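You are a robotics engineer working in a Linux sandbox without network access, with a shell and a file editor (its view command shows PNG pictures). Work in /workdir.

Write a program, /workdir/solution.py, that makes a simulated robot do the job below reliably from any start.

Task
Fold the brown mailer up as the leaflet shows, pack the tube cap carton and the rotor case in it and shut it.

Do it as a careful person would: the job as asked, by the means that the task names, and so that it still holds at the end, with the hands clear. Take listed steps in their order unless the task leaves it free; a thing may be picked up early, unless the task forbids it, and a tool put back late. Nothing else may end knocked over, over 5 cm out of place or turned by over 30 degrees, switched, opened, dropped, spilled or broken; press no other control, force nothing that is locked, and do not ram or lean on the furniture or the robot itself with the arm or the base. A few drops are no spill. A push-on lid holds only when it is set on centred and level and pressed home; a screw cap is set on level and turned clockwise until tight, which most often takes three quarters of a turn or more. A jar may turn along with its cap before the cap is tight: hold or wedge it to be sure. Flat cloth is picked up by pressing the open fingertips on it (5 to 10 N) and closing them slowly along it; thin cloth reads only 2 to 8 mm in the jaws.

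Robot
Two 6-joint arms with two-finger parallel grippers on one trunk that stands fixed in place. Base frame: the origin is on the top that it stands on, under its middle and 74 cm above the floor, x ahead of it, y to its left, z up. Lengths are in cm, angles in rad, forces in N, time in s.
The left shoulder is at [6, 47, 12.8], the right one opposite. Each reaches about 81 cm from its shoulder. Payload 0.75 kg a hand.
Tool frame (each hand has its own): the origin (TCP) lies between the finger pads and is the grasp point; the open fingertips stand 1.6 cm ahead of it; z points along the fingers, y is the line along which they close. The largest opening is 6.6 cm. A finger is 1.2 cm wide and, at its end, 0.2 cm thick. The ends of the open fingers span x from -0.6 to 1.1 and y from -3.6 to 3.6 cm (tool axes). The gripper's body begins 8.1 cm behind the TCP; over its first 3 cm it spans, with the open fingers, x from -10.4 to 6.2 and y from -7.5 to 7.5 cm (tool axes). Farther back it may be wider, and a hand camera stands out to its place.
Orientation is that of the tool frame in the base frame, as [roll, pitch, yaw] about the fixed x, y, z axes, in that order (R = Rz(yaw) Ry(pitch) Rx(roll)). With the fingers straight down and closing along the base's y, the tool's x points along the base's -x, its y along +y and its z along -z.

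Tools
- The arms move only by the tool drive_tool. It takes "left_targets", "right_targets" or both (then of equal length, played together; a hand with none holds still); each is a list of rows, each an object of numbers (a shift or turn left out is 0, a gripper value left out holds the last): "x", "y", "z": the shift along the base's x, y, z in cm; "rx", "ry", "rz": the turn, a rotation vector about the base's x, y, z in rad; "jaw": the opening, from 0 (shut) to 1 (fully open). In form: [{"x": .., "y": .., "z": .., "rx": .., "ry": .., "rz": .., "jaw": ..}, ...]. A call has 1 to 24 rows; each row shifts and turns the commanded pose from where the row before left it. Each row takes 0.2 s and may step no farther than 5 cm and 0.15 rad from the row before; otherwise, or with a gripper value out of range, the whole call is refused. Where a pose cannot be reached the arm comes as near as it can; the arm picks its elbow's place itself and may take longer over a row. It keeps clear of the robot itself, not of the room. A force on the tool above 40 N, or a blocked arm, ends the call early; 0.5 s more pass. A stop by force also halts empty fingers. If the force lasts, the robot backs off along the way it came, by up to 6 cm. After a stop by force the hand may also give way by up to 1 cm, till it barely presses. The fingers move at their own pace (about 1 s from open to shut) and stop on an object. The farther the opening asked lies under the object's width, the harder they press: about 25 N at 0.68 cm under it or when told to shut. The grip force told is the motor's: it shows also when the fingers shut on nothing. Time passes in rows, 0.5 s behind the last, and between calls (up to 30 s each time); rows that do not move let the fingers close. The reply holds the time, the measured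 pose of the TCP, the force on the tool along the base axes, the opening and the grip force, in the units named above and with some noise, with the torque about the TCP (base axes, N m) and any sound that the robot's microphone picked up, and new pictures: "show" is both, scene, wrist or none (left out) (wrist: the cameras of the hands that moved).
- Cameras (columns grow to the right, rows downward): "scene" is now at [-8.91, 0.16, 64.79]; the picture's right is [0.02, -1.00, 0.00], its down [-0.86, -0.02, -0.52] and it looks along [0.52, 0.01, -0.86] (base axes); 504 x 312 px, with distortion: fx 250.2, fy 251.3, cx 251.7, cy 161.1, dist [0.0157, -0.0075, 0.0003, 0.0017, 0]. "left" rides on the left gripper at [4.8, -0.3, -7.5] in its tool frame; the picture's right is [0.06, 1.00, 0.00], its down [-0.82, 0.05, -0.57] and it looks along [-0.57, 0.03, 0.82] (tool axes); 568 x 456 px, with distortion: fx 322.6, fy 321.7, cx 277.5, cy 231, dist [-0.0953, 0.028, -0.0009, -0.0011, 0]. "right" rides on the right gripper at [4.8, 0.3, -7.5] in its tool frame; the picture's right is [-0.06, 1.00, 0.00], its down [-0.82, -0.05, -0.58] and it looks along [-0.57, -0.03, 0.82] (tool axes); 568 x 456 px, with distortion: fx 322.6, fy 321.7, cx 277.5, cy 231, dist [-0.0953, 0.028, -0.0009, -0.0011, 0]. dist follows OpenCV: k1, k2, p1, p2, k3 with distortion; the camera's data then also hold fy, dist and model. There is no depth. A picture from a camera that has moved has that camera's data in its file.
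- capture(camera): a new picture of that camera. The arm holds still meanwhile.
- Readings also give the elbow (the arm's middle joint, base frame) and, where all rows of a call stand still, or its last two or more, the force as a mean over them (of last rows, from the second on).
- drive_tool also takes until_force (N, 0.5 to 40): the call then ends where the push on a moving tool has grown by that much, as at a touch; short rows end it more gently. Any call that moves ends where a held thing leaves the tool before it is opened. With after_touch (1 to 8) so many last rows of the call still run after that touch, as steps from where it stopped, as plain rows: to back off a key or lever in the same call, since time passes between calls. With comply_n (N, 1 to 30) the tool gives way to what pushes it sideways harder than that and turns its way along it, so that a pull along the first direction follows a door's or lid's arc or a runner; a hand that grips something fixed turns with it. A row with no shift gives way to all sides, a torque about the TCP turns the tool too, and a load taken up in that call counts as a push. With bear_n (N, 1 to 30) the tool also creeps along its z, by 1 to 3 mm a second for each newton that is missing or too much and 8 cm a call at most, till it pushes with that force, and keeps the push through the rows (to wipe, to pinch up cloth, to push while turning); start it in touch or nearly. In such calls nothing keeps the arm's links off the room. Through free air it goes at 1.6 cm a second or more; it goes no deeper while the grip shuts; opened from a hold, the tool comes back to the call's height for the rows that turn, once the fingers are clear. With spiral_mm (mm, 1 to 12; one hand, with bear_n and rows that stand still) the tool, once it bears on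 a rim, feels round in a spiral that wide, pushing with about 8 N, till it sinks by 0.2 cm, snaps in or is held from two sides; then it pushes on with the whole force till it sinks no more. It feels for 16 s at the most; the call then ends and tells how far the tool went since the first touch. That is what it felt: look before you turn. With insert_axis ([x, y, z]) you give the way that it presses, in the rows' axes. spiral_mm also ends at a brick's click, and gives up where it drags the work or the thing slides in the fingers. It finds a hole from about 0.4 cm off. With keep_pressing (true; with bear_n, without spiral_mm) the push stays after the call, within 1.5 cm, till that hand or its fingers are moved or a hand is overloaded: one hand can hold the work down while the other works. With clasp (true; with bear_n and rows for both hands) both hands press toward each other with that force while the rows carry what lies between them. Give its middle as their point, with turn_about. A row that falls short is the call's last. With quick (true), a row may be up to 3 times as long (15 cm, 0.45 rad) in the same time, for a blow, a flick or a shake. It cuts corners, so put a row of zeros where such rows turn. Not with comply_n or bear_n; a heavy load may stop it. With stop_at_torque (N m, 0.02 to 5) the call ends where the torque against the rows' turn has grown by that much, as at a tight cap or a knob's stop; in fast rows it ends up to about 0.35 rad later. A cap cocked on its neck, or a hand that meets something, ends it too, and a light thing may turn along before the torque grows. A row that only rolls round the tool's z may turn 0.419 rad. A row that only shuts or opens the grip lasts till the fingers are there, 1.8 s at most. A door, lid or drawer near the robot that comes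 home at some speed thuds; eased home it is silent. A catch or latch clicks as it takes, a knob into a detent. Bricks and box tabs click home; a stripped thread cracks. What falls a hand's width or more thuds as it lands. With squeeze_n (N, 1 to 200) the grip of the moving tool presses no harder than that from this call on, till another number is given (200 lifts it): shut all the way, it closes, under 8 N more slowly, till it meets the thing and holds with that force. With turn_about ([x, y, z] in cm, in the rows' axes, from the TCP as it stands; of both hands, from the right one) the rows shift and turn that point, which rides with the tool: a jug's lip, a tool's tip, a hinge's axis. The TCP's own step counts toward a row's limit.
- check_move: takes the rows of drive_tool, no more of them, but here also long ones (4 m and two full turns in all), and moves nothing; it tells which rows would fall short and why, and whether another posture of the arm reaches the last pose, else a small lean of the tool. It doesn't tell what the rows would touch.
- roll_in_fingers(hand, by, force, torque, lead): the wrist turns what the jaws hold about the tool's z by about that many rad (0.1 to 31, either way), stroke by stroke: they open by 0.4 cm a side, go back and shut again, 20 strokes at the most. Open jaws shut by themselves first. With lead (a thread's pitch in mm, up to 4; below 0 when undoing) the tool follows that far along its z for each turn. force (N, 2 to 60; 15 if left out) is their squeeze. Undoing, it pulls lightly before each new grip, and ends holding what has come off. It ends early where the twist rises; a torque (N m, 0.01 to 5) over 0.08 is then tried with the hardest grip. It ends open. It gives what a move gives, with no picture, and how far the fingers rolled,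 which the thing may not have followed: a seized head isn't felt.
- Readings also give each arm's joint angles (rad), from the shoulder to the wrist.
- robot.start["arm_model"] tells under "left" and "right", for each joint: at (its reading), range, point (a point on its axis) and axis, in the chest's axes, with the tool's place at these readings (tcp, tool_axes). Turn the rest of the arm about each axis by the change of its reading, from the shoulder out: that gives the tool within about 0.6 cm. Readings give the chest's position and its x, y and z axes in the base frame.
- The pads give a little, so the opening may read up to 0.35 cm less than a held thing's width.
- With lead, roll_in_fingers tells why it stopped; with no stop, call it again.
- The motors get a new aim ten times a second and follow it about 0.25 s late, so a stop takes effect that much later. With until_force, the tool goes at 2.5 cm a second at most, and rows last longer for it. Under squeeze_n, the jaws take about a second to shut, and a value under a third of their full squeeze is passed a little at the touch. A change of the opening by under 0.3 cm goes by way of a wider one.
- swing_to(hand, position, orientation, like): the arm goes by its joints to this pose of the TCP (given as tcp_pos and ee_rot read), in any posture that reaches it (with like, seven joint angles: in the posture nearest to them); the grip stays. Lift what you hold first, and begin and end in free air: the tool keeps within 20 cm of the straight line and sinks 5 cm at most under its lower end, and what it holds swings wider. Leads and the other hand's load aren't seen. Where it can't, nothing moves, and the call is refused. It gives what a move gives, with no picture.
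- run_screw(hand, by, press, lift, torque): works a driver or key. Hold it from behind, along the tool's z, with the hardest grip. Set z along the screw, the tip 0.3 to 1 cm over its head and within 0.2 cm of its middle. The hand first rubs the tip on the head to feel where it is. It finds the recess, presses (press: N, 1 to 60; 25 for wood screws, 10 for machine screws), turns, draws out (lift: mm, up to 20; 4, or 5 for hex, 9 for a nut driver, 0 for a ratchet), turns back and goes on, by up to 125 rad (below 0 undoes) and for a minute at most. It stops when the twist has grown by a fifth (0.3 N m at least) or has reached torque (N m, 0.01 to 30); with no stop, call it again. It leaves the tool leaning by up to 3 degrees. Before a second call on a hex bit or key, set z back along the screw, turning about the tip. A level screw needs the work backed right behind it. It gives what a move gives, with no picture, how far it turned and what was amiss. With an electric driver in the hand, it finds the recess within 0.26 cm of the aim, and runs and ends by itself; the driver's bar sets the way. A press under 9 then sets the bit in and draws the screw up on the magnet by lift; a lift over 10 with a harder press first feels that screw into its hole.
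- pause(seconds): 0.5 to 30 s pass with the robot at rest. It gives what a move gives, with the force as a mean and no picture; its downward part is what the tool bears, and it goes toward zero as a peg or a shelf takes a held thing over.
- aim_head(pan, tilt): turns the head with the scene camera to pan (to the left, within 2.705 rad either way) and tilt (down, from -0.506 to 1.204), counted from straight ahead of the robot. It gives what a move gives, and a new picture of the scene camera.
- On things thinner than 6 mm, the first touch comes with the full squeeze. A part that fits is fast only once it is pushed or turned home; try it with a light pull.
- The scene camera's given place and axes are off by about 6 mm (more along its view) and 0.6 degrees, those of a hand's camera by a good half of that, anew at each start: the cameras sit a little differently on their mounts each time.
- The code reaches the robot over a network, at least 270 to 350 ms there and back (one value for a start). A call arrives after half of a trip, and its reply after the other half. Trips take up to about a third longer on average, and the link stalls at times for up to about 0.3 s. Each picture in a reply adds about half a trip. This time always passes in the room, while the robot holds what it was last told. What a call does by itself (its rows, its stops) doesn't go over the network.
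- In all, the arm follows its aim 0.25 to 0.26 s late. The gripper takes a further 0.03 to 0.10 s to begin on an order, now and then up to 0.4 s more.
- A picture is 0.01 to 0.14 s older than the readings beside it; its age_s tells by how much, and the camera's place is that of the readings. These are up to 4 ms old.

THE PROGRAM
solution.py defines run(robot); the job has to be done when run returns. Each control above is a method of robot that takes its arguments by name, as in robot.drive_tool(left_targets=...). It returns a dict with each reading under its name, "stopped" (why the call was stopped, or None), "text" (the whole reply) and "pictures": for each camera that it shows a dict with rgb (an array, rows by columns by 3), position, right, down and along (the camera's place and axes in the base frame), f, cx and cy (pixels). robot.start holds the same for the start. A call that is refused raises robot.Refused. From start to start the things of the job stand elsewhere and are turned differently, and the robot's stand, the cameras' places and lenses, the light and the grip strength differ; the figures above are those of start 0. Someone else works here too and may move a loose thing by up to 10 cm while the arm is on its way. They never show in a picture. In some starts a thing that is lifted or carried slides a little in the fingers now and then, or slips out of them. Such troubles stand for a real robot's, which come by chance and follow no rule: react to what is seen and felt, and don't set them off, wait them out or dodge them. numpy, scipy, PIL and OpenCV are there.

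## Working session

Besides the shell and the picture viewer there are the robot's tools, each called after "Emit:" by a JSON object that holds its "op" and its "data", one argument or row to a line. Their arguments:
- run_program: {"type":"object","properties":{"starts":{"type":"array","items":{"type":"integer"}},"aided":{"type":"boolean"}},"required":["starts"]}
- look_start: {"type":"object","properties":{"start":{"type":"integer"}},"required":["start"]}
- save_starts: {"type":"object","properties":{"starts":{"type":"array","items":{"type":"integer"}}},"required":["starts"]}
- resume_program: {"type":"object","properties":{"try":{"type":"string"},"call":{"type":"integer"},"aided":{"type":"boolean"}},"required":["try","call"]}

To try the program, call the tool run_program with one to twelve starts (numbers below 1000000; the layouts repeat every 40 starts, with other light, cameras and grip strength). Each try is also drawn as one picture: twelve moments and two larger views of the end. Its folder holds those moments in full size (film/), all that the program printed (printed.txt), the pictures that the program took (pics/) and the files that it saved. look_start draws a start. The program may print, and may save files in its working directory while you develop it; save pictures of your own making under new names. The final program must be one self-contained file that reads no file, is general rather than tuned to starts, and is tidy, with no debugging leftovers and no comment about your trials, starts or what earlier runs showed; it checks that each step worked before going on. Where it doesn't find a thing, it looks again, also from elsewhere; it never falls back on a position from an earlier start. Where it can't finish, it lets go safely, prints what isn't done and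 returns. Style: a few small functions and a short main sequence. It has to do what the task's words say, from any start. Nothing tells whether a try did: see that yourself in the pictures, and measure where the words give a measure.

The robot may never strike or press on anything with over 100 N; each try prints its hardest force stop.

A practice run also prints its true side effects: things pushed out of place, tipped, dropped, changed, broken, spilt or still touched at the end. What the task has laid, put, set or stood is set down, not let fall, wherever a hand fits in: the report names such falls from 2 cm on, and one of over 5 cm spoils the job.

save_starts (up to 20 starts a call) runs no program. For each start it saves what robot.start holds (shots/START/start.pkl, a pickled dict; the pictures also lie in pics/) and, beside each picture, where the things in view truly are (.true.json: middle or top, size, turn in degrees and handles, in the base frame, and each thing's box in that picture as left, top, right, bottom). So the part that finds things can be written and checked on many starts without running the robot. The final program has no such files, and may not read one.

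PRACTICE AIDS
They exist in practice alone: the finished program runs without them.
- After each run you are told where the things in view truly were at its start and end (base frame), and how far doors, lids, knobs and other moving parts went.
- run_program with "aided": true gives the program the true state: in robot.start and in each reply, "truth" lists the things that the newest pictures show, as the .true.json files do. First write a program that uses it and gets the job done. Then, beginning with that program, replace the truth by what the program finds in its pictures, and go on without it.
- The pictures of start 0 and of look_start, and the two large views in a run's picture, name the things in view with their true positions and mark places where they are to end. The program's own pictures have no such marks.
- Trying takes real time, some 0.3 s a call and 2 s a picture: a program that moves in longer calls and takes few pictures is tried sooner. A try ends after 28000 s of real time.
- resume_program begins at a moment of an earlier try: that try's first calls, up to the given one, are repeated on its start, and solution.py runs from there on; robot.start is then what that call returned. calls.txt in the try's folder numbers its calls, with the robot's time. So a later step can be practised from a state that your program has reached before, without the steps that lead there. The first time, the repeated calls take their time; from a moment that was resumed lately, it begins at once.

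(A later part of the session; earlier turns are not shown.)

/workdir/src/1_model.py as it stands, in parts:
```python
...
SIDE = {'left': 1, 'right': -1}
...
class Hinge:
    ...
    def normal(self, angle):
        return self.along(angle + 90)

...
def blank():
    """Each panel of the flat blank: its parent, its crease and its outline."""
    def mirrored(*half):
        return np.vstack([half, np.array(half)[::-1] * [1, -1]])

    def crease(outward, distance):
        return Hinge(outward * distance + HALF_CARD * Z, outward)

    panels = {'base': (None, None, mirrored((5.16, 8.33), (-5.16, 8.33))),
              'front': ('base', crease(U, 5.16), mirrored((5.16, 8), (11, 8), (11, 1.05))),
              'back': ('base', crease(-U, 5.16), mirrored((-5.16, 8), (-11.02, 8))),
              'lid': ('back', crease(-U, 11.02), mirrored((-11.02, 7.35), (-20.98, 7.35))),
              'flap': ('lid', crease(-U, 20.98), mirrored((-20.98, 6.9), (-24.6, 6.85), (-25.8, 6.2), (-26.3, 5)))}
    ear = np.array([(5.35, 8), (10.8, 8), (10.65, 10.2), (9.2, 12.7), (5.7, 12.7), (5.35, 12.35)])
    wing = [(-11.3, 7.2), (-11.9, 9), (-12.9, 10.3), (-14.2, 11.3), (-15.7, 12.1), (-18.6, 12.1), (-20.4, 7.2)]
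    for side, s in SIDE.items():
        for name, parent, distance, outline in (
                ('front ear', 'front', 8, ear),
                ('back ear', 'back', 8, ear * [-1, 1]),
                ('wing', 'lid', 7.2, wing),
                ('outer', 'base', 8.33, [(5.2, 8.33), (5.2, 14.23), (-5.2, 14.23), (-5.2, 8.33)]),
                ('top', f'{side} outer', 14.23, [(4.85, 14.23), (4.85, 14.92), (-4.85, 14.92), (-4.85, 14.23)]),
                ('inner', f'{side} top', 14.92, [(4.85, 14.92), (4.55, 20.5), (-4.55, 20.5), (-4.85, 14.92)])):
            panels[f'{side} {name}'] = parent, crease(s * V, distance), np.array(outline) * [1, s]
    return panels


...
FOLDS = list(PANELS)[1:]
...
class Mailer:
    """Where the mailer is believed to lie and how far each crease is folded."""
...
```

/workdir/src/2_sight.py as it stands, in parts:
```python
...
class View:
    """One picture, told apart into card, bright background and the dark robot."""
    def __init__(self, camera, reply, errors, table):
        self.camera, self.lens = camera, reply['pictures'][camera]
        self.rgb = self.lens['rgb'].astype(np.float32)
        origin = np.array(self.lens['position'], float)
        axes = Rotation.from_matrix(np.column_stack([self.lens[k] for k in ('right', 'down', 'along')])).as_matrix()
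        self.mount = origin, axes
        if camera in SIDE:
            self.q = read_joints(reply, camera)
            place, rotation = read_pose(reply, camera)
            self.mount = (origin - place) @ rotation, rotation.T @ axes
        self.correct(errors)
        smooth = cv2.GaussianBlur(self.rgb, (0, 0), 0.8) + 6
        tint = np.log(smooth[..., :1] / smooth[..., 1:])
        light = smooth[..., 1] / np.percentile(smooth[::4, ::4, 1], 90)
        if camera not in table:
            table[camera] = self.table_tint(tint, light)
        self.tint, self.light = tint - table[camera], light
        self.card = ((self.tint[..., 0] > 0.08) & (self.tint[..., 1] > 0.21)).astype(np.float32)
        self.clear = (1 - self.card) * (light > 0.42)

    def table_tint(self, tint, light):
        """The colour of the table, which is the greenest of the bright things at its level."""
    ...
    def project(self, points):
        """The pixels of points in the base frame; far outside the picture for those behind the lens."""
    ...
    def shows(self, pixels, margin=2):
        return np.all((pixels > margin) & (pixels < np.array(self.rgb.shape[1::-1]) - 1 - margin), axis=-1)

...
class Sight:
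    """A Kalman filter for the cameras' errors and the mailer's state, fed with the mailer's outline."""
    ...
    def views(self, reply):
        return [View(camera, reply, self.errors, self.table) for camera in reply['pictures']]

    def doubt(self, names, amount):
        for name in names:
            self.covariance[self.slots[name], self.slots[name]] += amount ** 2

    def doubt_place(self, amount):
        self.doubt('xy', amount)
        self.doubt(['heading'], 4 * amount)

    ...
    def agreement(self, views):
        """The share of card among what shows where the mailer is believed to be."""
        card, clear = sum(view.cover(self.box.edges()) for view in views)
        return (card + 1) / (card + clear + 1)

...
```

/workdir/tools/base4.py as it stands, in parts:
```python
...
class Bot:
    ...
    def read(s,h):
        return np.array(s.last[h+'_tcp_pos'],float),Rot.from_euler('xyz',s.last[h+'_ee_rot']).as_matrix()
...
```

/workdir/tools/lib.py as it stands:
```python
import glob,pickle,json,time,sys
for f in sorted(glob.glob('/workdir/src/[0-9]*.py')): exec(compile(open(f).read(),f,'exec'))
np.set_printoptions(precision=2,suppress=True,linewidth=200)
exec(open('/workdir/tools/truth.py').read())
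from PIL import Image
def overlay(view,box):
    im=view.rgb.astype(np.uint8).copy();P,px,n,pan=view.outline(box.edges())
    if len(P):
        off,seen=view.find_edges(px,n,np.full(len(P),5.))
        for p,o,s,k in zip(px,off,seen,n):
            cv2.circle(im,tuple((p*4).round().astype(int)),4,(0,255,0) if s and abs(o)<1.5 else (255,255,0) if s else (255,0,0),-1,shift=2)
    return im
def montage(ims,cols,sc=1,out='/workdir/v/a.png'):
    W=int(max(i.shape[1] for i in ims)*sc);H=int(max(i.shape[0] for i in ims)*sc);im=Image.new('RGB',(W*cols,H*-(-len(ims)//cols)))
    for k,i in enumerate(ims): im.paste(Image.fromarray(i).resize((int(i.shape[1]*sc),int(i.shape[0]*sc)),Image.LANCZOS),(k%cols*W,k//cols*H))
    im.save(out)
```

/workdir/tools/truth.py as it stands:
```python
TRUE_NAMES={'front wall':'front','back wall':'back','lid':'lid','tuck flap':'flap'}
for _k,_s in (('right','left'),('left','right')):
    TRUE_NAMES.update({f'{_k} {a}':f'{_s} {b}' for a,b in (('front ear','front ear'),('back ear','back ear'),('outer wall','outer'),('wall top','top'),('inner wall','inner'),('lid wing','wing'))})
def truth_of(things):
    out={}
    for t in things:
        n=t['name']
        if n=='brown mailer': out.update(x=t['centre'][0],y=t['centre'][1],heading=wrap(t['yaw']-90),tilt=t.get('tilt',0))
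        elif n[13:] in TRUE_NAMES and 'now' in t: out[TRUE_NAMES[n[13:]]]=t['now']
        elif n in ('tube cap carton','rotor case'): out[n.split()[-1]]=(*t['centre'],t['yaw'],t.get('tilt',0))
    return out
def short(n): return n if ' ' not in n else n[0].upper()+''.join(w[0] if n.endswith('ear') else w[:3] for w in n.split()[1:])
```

View /workdir/v/a.png

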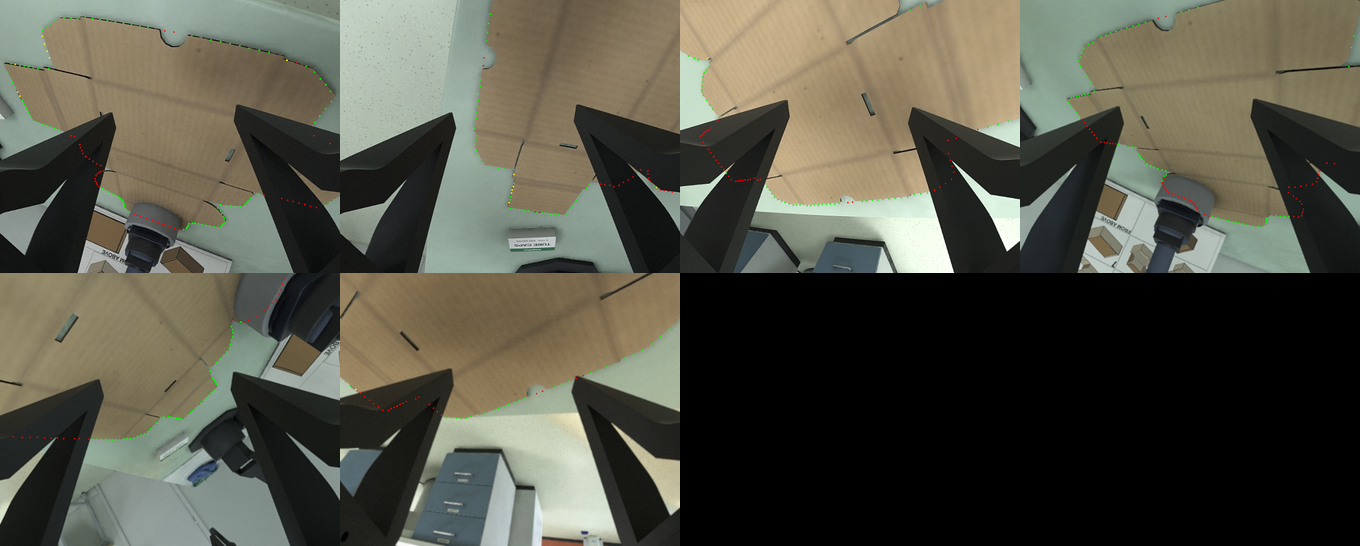

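```bash
cd /workdir; python3 - <<'E'
import re
s=open('src/1_model.py').read()
s=s.replace("mirrored((-20.98, 6.9), (-24.6, 6.85), (-25.8, 6.2), (-26.3, 5))","mirrored((-20.98, 6.8), (-24.6, 6.78), (-25.8, 6.2), (-26.3, 5))")
s=s.replace("[(4.85, 14.92), (4.55, 20.5), (-4.55, 20.5), (-4.85, 14.92)])):","inner)):")
s=s.replace("    for side, s in SIDE.items():\n        for name, parent","    inner = [(4.85, 14.92), (4.55, 20.5), (0.9, 20.5), (0.9, 20.7), (-0.9, 20.7), (-0.9, 20.5), (-4.55, 20.5),\n             (-4.85, 14.92)]\n    for side, s in SIDE.items():\n        for name, parent")
s=s.replace("[(5.2, 8.33), (5.2, 14.23), (-5.2, 14.23), (-5.2, 8.33)]","[(5.25, 8.33), (5.25, 14.23), (-5.25, 14.23), (-5.25, 8.33)]")
open('src/1_model.py','w').write(s)
E
cat > /tmp/q.py <<'E'
exec(open('/workdir/tools/lib.py').read())
errors,table=pickle.load(open('/tmp/cal_009_start37.pkl','rb'));ims=[];state=dict.fromkeys(FOLDS,0.);rng=np.random.default_rng(0)
for run in ('035','036','053','054','055','058','059'):
  for f in sorted(glob.glob(f'runs/{run}_start37/snap*.pkl')):
    r,_=pickle.load(open(f,'rb'));T=truth_of(r['truth']);state.update({k:v for k,v in T.items() if k in FOLDS or k in('x','y','heading')})
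    if T.get('tilt',0)>.5 or 'x' not in T: continue
    box=Mailer();box.state.update(state);S=Sight(box);S.errors=errors.copy();S.table=table;S.covariance*=0;box.state['x']+=.15;box.state['y']-=.1
    vs=S.views(r);S.doubt_place(.4);S.doubt(FOLDS,4)
    for k in FOLDS: box.state[k]+=rng.normal()*3
    S.fit(vs);sd=np.sqrt(np.diag(S.covariance))[30:]
    print(f[5:8],f[-6:-4],''.join(v.camera[0] for v in vs),'%.2f'%S.agreement(vs),' '.join(f'{short(k)}{box[k]-T[k]:+.1f}' for k,d in zip(box.state,sd) if k in T and (d<1.2 and abs(box[k]-T[k])>1.5 or len(k)==1 or k=='heading')).replace('heading','h'),'| seen',sum(sd[3:]<1.2))
    if len(ims)<12 and (run,f[-6:-4]) in {('035','14'),('036','19'),('036','27'),('053','55'),('054','66'),('055','70'),('058','80'),('058','85'),('058','84'),('059','96')}: ims+=[overlay(v,box) for v in vs]
montage(ims,4,.65)
E
python3 /tmp/q.py | awk 'NR%2==0' | head -60
```

```text
035 02 s 0.94 x+0.2 y-0.1 h-0.2 | seen 0
035 04 l 0.99 x+0.1 y-0.5 h-0.4 | seen 4
035 06 sl 0.96 x+0.2 y-0.2 h+0.2 flap+1.6 | seen 5
035 08 sl 0.95 x+0.3 y-0.1 h+0.2 | seen 5
035 14 sl 0.96 x+0.1 y-0.2 h+0.2 back+2.1 lid-2.8 flap+3.2 | seen 4
036 02 s 0.97 x+0.2 y-0.2 h-0.3 | seen 0
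036 04 l 0.99 x+0.1 y-0.4 h-0.2 | seen 0
036 06 l 0.97 x+0.8 y+0.4 h+0.7 front+7.3 Lout+2.3 Rfe+2.6 | seen 3
036 09 s 0.96 x+0.2 y-0.2 h+0.2 | seen 0
036 11 r 0.99 x+0.3 y-0.1 h-0.7 | seen 1
036 13 r 0.99 x+0.4 y-0.1 h-0.0 | seen 2
036 16 s 0.96 x+0.2 y-0.1 h+0.3 | seen 0
053 43 r 0.89 x+0.2 y-0.1 h+0.1 | seen 2
053 45 r 0.92 x+0.3 y-0.2 h+0.5 back+1.9 | seen 2
053 48 r 0.98 x+0.2 y-0.1 h-0.5 Rout+1.8 | seen 2
053 50 r 0.98 x+0.1 y-0.3 h-0.6 Rout+1.7 | seen 1
053 52 r 0.99 x+0.2 y-0.0 h-0.5 | seen 0
053 54 r 0.99 x+0.2 y+0.1 h-0.4 | seen 0
054 56 r 0.99 x+0.1 y-0.1 h+0.4 | seen 1
054 58 r 1.00 x+0.1 y-0.1 h-0.2 | seen 1
054 60 r 0.99 x+0.2 y-0.1 h-0.3 | seen 1
054 62 r 0.99 x+0.3 y-0.3 h-0.4 Rbe-1.6 Rout+2.6 | seen 3
054 64 r 0.99 x+0.2 y-0.0 h-1.0 | seen 0
054 66 r 0.99 x+0.3 y-0.4 h-0.7 Rout+3.1 | seen 3
055 68 l 0.94 x+0.1 y-0.1 h+0.6 | seen 2
055 70 l 0.96 x+0.5 y-0.1 h-0.2 | seen 2
055 74 l 0.98 x+0.5 y-0.4 h-1.1 back-3.4 lid+3.7 | seen 4
055 76 l 0.97 x+0.1 y-0.1 h-0.8 | seen 4
058 78 r 0.98 x+0.2 y+0.1 h+0.1 front-2.5 | seen 3
058 80 r 0.98 x+0.3 y-0.0 h-0.1 | seen 2
058 82 r 0.98 x+0.1 y+0.1 h-0.1 | seen 2
058 84 s 0.93 x-0.0 y-0.4 h-1.8 Lout-3.9 Rout+3.7 | seen 4
058 89 r 0.99 x+0.3 y+0.0 h+0.0 | seen 4
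058 91 r 0.99 x+0.2 y+0.1 h+0.6 lid-1.8 Rout-2.3 | seen 4
059 92 r 0.99 x+0.3 y-0.0 h-0.4 | seen 4
059 94 r 0.99 x+0.1 y-0.0 h-0.0 | seen 1
059 96 s 0.93 x+0.2 y-0.2 h-0.1 Rfe-5.6 | seen 5
```

View /workdir/v/a.png

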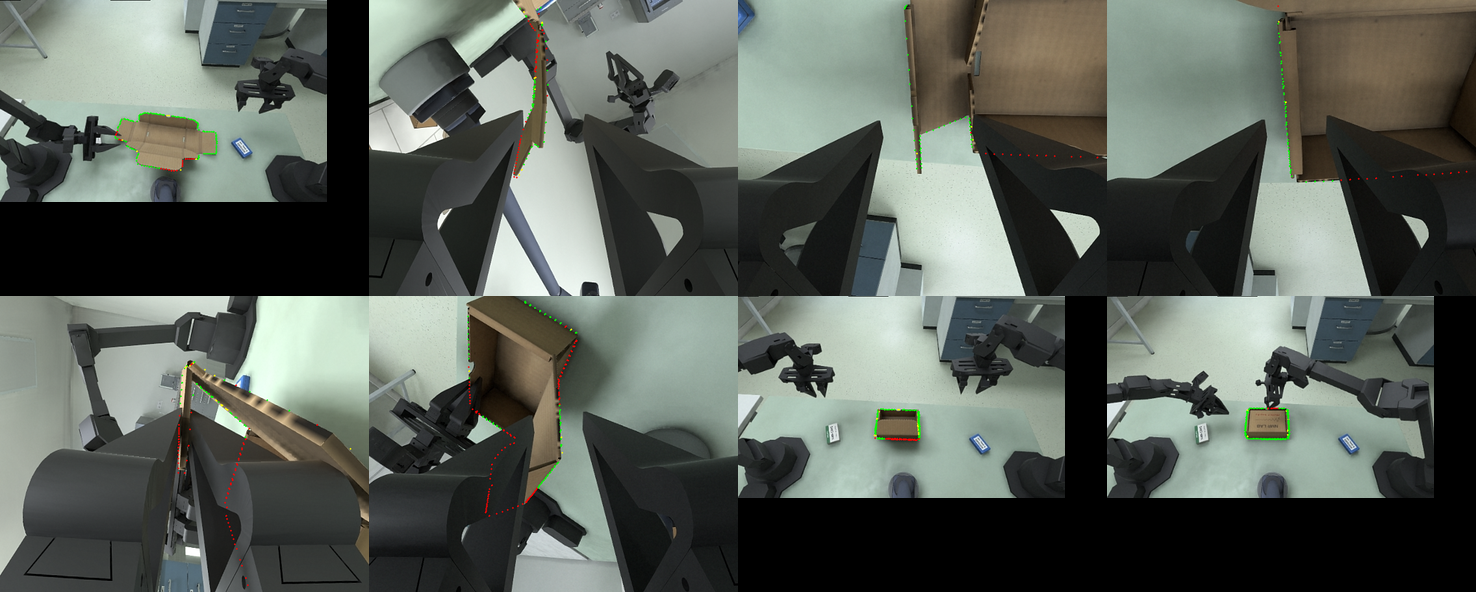

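```bash
cd /workdir; python3 - <<'E'
s=open('src/2_sight.py').read()
s=s.replace("""        self.tint, self.light = tint - table[camera], light
        self.card = ((self.tint[..., 0] > 0.08) & (self.tint[..., 1] > 0.21)).astype(np.float32)
        self.clear = (1 - self.card) * (light > 0.42)
""","""        self.tint, self.light = tint - table[camera], light
        redder, warmer = np.moveaxis(self.tint, -1, 0)
        self.card = ((warmer > 0.21) & (redder > np.interp(warmer, [0.25, 0.4], [0.09, 0.03]))).astype(np.float32)
        self.clear = (1 - self.card) * (light > np.where(redder < 0.03, 0.27, 0.42))
""")
open('src/2_sight.py','w').write(s)
E
for r in 025 026 027 028 029; do sed -n '/^def run/,/^STATE/p' runs/${r}_start37/solution.py | grep clamp; done
cat > /tmp/q.py <<'E'
exec(open('/workdir/tools/lib.py').read())
ims=[]
def crop(v,c,n):
    px=v.project(np.array([c]))[0]
    if not v.shows(px,20): return None
    r=int(7*v.lens['f']/np.linalg.norm(c-v.origin));M=np.array([[70/r,0,70-px[0]*70/r],[0,70/r,70-px[1]*70/r]])
    f=np.dstack([128+v.tint[...,0]*700,v.light*128,128-v.tint[...,1]*300]).clip(0,255).astype(np.uint8)
    return [cv2.warpAffine(x,M,(140,140)) for x in (v.rgb.astype(np.uint8),f)]
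for i in (0,4,8,9,12,14,19,23,24,26,30,33):
    s=pickle.load(open(f'shots/{i}/start.pkl','rb'));T=truth_of(json.load(open(f'shots/{i}/pics/000_scene.true.json'))['things'])
    v=View('scene',s,np.zeros(30),{})
    for n in ('carton','case'): ims+=crop(v,np.array(T[n][:3]),n)
for run in ('009_start37','009_start10'):
    st,data=pickle.load(open(f'/workdir/runs/{run}/data.pkl','rb'));T=truth_of(st['truth']);errors,table=pickle.load(open(f'/tmp/cal_{run}.pkl','rb'));k=0
    for h,cmd,r in data:
        if not r.get('pictures'): continue
        v=View(h,r,errors,table)
        for n in ('carton','case'):
            c=np.array(T[n][:3]);x=crop(v,c,n)
            if x and np.linalg.norm(c-v.origin)<42 and k<6 and x[0][70,70].max()>80: ims+=x;k+=1
montage(ims,12,.9)
E
python3 /tmp/q.py
```

```text
    clamp(b,h,np.array([11,-3.,0]),U,40,N=18,P=20)
    clamp(b,'left',np.array([2.5,20.5,0]),V,45,flip=-1,show='wrist');sync(b);b.A['innerL']=20
    clamp(b,'left',np.array([-16.3,12.1,0]),V,40,flip=-1,w=5.6,N=12,side=25,show='wrist');sync(b);b.A['wingL']=20
    clamp(b,'right',np.array([2.5,-20.5,0]),-V,45,flip=1,show='wrist');sync(b);b.A['innerR']=20
    clamp(b,h,np.array([11,-3.,0]),U,45,show='wrist');sync(b)
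    clamp(b,'left',np.array([2.5,20.5,0]),V,45,N=12,P=13,flip=-1,show='wrist');sync(b);b.A['innerL']=20
    clamp(b,'left',np.array([-16.3,12.1,0]),V,40,flip=-1,w=5.6,N=11,P=12,side=25,show='wrist');sync(b);b.A['wingL']=20
    clamp(b,'right',np.array([2.5,-20.5,0]),-V,45,N=12,P=13,flip=1,show='wrist');sync(b);b.A['innerR']=20
    clamp(b,h,np.array([11,-3.,0]),U,42,show='wrist');sync(b)
```

View /workdir/v/a.png

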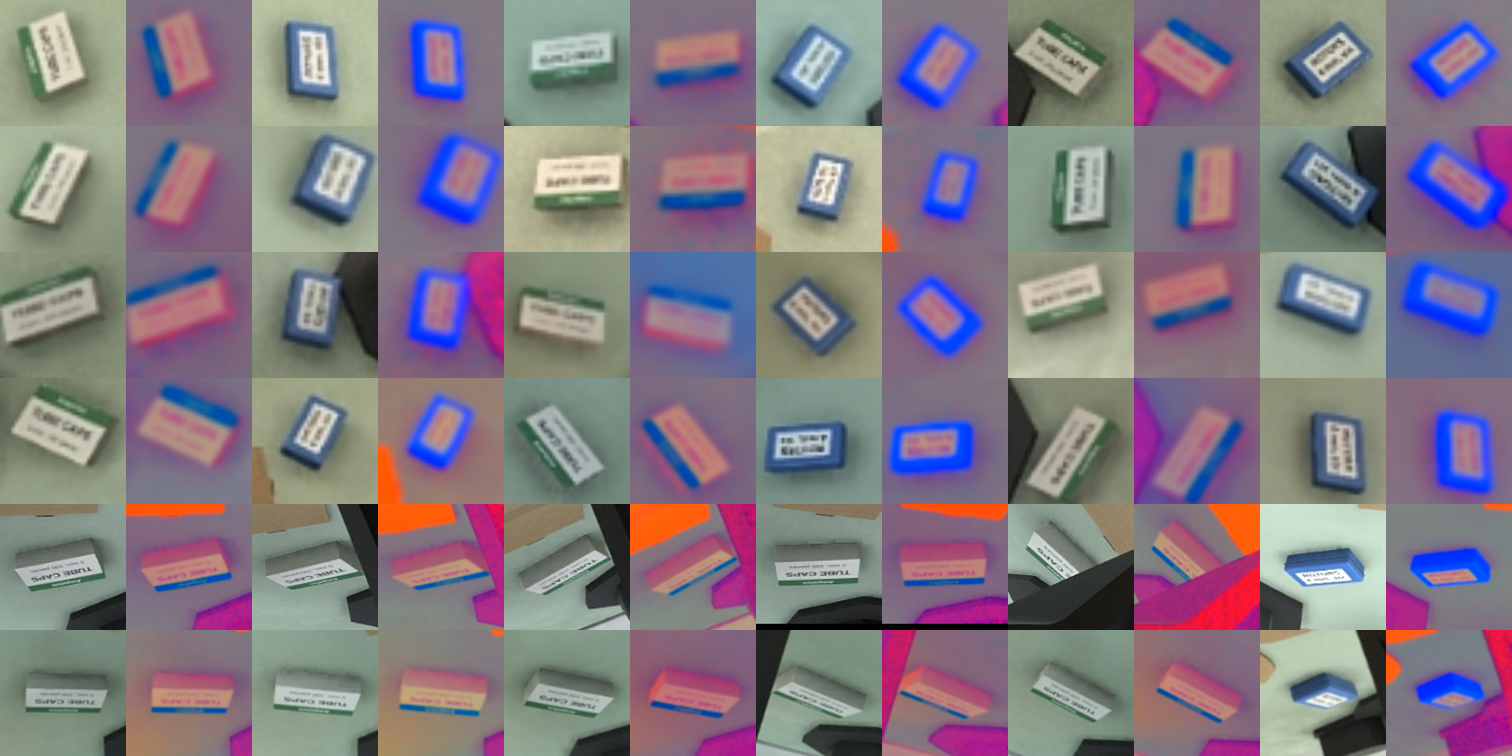

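```bash
cd /workdir && ls && ls src tools && cat src/1_model.py
```

```text
pics
runs
shots
solution.py
src
start0
tools
v
src:
1_model.py
2_sight.py

tools:
base0.py
base1.py
base2.py
base3.py
base4.py
calib.py
dry.py
flat.py
geo.py
handview.py
ident.py
ident2.py
ident3.py
kin.py
l.sh
last.sh
lib.py
mont.py
outline.py
plan.py
st.py
tab.py
truth.py
vis0.py
"""Folds the brown mailer as its leaflet shows, packs the carton and the case in it and shuts it.

Lengths are in cm and forces in N. Fold and lean angles are in degrees, joint angles in rad.
Moves are given in the mailer's frame: u towards its front wall, v to the left, z up.
"""
import re
from functools import partial

import cv2
import numpy as np
from scipy.ndimage import uniform_filter1d
from scipy.spatial.transform import Rotation

U, V, Z = np.eye(3)
SIDE = {'left': 1, 'right': -1}
OTHER = {'left': 'right', 'right': 'left'}


class Trouble(Exception):
    """A step cannot go on as it was planned."""


# ---------------------------------------------------------------- geometry

def cos(degrees):
    return np.cos(np.radians(degrees))


def sin(degrees):
    return np.sin(np.radians(degrees))


def tan(degrees):
    return np.tan(np.radians(degrees))


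def unit(vector):
    return np.asarray(vector, float) / np.linalg.norm(vector)


def spin(vector):
    """The rotation matrix of a rotation vector."""
    return cv2.Rodrigues(np.asarray(vector, float))[0]


def turn(axis, degrees):
    return spin(axis * np.radians(degrees))


def rotvec(rotation):
    return Rotation.from_matrix(rotation).as_rotvec()


def wrap(degrees):
    return (degrees + 180) % 360 - 180


def tool(fingers, jaws):
    """Tool axes with z along `fingers` and y as near to `jaws` as that allows."""
    z = unit(fingers)
    x = unit(np.cross(jaws, z))
    return np.column_stack([x, np.cross(z, x), z])


def lean(forward, leftward, jaws):
    """Tool axes of a hand that points down and leans so many degrees along u and v."""
    return tool([-tan(forward), -tan(leftward), -1], jaws)


class Hinge:
    """A crease through `point`, whose panel lies along `outward` while it is flat."""

    def __init__(self, point, outward):
        self.point, self.outward = np.array(point, float), outward
        self.axis = np.cross(outward, Z)

    def along(self, angle):
        return self.outward * cos(angle) + Z * sin(angle)

    def normal(self, angle):
        return self.along(angle + 90)

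    def at(self, angle, radius, above=0.):
        return self.point + radius * self.along(angle) + above * self.normal(angle)

    def hand(self, angle, flip=1, slant=0):
        """Tool axes with the fingers in the panel's plane, pointing at the crease."""
        return tool(-self.along(angle) - tan(slant) * self.axis, flip * self.normal(angle))


# ---------------------------------------------------------------- the arms

LIMITS = np.array([[-3.05, 3.05], [-1.81, 1.22], [0.035, 3.1], [-3.05, 3.05], [-1.83, 2.19], [-3.05, 3.05]])
FLANGE = np.array([[0., 0, 1], [0, 1, 0], [-1, 0, 0]])
WRIST_TO_TCP = 19.97
TIP = np.array([0, 0, 1.6])
STIFFNESS = np.array([215, 265, 227, 30, 37, 30]) * 100.       # N cm per rad
STICTION = np.array([1.67, 3.45, 7.8, 2.49, 3.11, 2.71]) / 1000  # rad


def shoulder(hand):
    return np.array([6, 47 * SIDE[hand], 12.8])


def chain(hand, q):
    """The tool's place and axes, and a point on each joint's axis and that axis."""
    k, root = -SIDE[hand], shoulder(hand)
    column = spin(Z * k * q[0])
    upper = column @ spin(V * q[1])
    fore = upper @ spin(V * (q[2] - np.pi / 2))
    rolled = fore @ spin(U * k * q[3])
    bent = rolled @ spin(V * q[4])
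    elbow = root + upper @ [6, 0, 30]
    wrist = elbow + 30 * fore[:, 0]
    points = np.array([root, root, elbow, wrist, wrist, wrist])
    axes = np.array([k * Z, column[:, 1], column[:, 1], k * fore[:, 0], rolled[:, 1], k * bent[:, 0]])
    return wrist + WRIST_TO_TCP * bent[:, 0], bent @ spin(U * k * q[5]) @ FLANGE, points, axes


def forward(hand, q):
    return chain(hand, q)[:2]


def jacobian(hand, q, tip):
    place, rotation, points, axes = chain(hand, q)
    return np.vstack([np.cross(axes, place + rotation @ tip - points).T, axes.T])


def inverse(hand, place, rotation, wrist):
    """Joint angles for a tool pose, the wrist bent down (1) or up (-1); None out of reach."""
    k, upper = -SIDE[hand], np.hypot(6, 30)
    x, y, z = place - WRIST_TO_TCP * rotation[:, 2] - shoulder(hand)
    reach = np.linalg.norm([x, y, z])
    if not 7 < reach < upper + 29.7:
        return None
    rise, swivel = np.arctan2(z, np.hypot(x, y)), np.arctan2(y, x)
    q2 = np.pi / 2 - rise - np.arccos((upper ** 2 + reach ** 2 - 900) / (2 * upper * reach)) - np.arctan2(6, 30)
    pitch = np.arccos((900 + reach ** 2 - upper ** 2) / (60 * reach)) - rise
    m = (spin(Z * swivel) @ spin(V * pitch)).T @ rotation @ FLANGE.T
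    q = np.array([k * swivel, q2, np.pi / 2 + pitch - q2, k * np.arctan2(wrist * m[1, 0], -wrist * m[2, 0]),
                  wrist * np.arccos(np.clip(m[0, 0], -1, 1)), k * np.arctan2(wrist * m[0, 1], wrist * m[0, 2])])
    return q if np.all((LIMITS[:, 0] <= q) & (q <= LIMITS[:, 1])) else None


def lead(hand, q, way):
    """How far the soft joints must be aimed beyond q for their sag and their friction."""
    _, rotation, points, axes = chain(hand, q)

    def moment(point):
        return -np.cross(axes, point - points)[:, 2] / 100

    wrist = points[3]
    load = (6.63 * moment(points[2]) * [1, 1, 0, 0, 0, 0] + 12 * moment(wrist) * [1, 1, 1, 0, 0, 0]
            + moment(wrist + 91 * rotation[:, 2] - 7.85 * rotation[:, 0]) - moment(wrist))
    return (way * abs(load) * [0, 1.45, 0, 0, 0, 0] - load * [0, 2.66, 2.44, 7.56, 2.52, 0]) / 1000 + way * STICTION


def read_pose(reply, hand):
    return np.array(reply[f'{hand}_tcp_pos'], float), Rotation.from_euler('xyz', reply[f'{hand}_ee_rot']).as_matrix()


def read_joints(reply, hand):
    """The joint readings, made finer by the reading of the tool's pose."""
    q = np.delete(np.array(reply[f'{hand}_joint angles'], float), 2)
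    place, rotation = read_pose(reply, hand)
    near, turned = forward(hand, q)
    scale = np.repeat([1, 20], 3)
    slope = jacobian(hand, q, np.zeros(3)) * scale[:, None]
    miss = np.r_[place - near, rotvec(rotation @ turned.T)] * scale
    return q + np.linalg.solve(slope.T @ slope + np.eye(6), slope.T @ miss)


# ---------------------------------------------------------------- the mailer

HALF_CARD = 0.15


def blank():
    """Each panel of the flat blank: its parent, its crease and its outline."""
    def mirrored(*half):
        return np.vstack([half, np.array(half)[::-1] * [1, -1]])

    def crease(outward, distance):
        return Hinge(outward * distance + HALF_CARD * Z, outward)

    panels = {'base': (None, None, mirrored((5.16, 8.33), (-5.16, 8.33))),
              'front': ('base', crease(U, 5.16), mirrored((5.16, 8), (11, 8), (11, 1.05))),
              'back': ('base', crease(-U, 5.16), mirrored((-5.16, 8), (-11.02, 8))),
              'lid': ('back', crease(-U, 11.02), mirrored((-11.02, 7.35), (-20.98, 7.35))),
              'flap': ('lid', crease(-U, 20.98), mirrored((-20.98, 6.8), (-24.6, 6.78), (-25.8, 6.2), (-26.3, 5)))}
    ear = np.array([(5.35, 8), (10.8, 8), (10.65, 10.2), (9.2, 12.7), (5.7, 12.7), (5.35, 12.35)])
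    wing = [(-11.3, 7.2), (-11.9, 9), (-12.9, 10.3), (-14.2, 11.3), (-15.7, 12.1), (-18.6, 12.1), (-20.4, 7.2)]
    inner = [(4.85, 14.92), (4.55, 20.5), (0.9, 20.5), (0.9, 20.7), (-0.9, 20.7), (-0.9, 20.5), (-4.55, 20.5),
             (-4.85, 14.92)]
    for side, s in SIDE.items():
        for name, parent, distance, outline in (
                ('front ear', 'front', 8, ear),
                ('back ear', 'back', 8, ear * [-1, 1]),
                ('wing', 'lid', 7.2, wing),
                ('outer', 'base', 8.33, [(5.25, 8.33), (5.25, 14.23), (-5.25, 14.23), (-5.25, 8.33)]),
                ('top', f'{side} outer', 14.23, [(4.85, 14.23), (4.85, 14.92), (-4.85, 14.92), (-4.85, 14.23)]),
                ('inner', f'{side} top', 14.92, inner)):
            panels[f'{side} {name}'] = parent, crease(s * V, distance), np.array(outline) * [1, s]
    return panels


def edge_points(outline):
    """Points along an outline, with the edge's direction at each (zero at the corners)."""
    points, directions = [], []
    for start, end in zip(outline, np.roll(outline, -1, 0)):
        length = np.linalg.norm(end - start)
        for step in np.r_[0, np.arange(0.4, length - 0.3, 0.7)]:
            points.append([*(start + (end - start) * step / length), HALF_CARD])
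            directions.append([*((end - start) / length * (step > 0)), 0])
    return np.array(points), np.array(directions)


PANELS = blank()
FOLDS = list(PANELS)[1:]
EDGES = {name: edge_points(outline) for name, (_, _, outline) in PANELS.items()}


def lineage(name):
    """The folds that move a panel."""
    return [] if name == 'base' else lineage(PANELS[name][0]) + [name]


class Mailer:
    """Where the mailer is believed to lie and how far each crease is folded."""

    def __init__(self):
        self.state = dict.fromkeys(['x', 'y', 'heading'] + FOLDS, 0.)

    def __getitem__(self, name):
        return self.state[name]

    def set(self, side='', **angles):
        self.state.update({f'{side} {name}'.strip(): angle for name, angle in angles.items()})

    @property
    def centre(self):
        return np.array([self['x'], self['y'], 0])

    @property
    def axes(self):
        return turn(Z, self['heading'])

    def to_base(self, point):
        return self.centre + np.asarray(point, float) @ self.axes.T

    def from_base(self, point):
        return (np.asarray(point, float) - self.centre) @ self.axes

    def place(self, name, changes=()):
        """The rotation and the shift that take a panel from the flat blank to where it stands."""
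        angles = {**self.state, **dict(changes)}
        rotation, shift = np.eye(3), np.zeros(3)
        for fold in lineage(name):
            hinge = PANELS[fold][1]
            bend = turn(hinge.axis, angles[fold])
            rotation, shift = rotation @ bend, shift + rotation @ (hinge.point - bend @ hinge.point)
        return rotation, shift

    def on(self, name, u, v, above=0., changes=()):
        """Where the point (u, v) of the flat blank is, `above` its middle layer on the inner side."""
        rotation, shift = self.place(name, changes)
        return rotation @ [u, v, HALF_CARD + above] + shift

    def edges(self):
        """For each panel in the base frame: its edge points, their directions and its normal."""
        found, centre, axes = [], self.centre, self.axes
        for name, (points, directions) in EDGES.items():
            rotation, shift = self.place(name)
            rotation = axes @ rotation
            found.append((points @ rotation.T + axes @ shift + centre, directions @ rotation.T, rotation[:, 2]))
        return found

    def twists(self):
        """The motion (turn, shift of the origin) that one unit of each entry of the state causes."""
        lines = [(Z, self.centre)]
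        for name in FOLDS:
            rotation, shift = self.place(name)
            hinge = PANELS[name][1]
            lines.append((self.axes @ rotation @ hinge.axis, self.to_base(rotation @ hinge.point + shift)))
        turns = np.radians([np.r_[axis, np.cross(point, axis)] for axis, point in lines])
        return np.vstack([np.r_[0, 0, 0, U], np.r_[0, 0, 0, V], turns])
```

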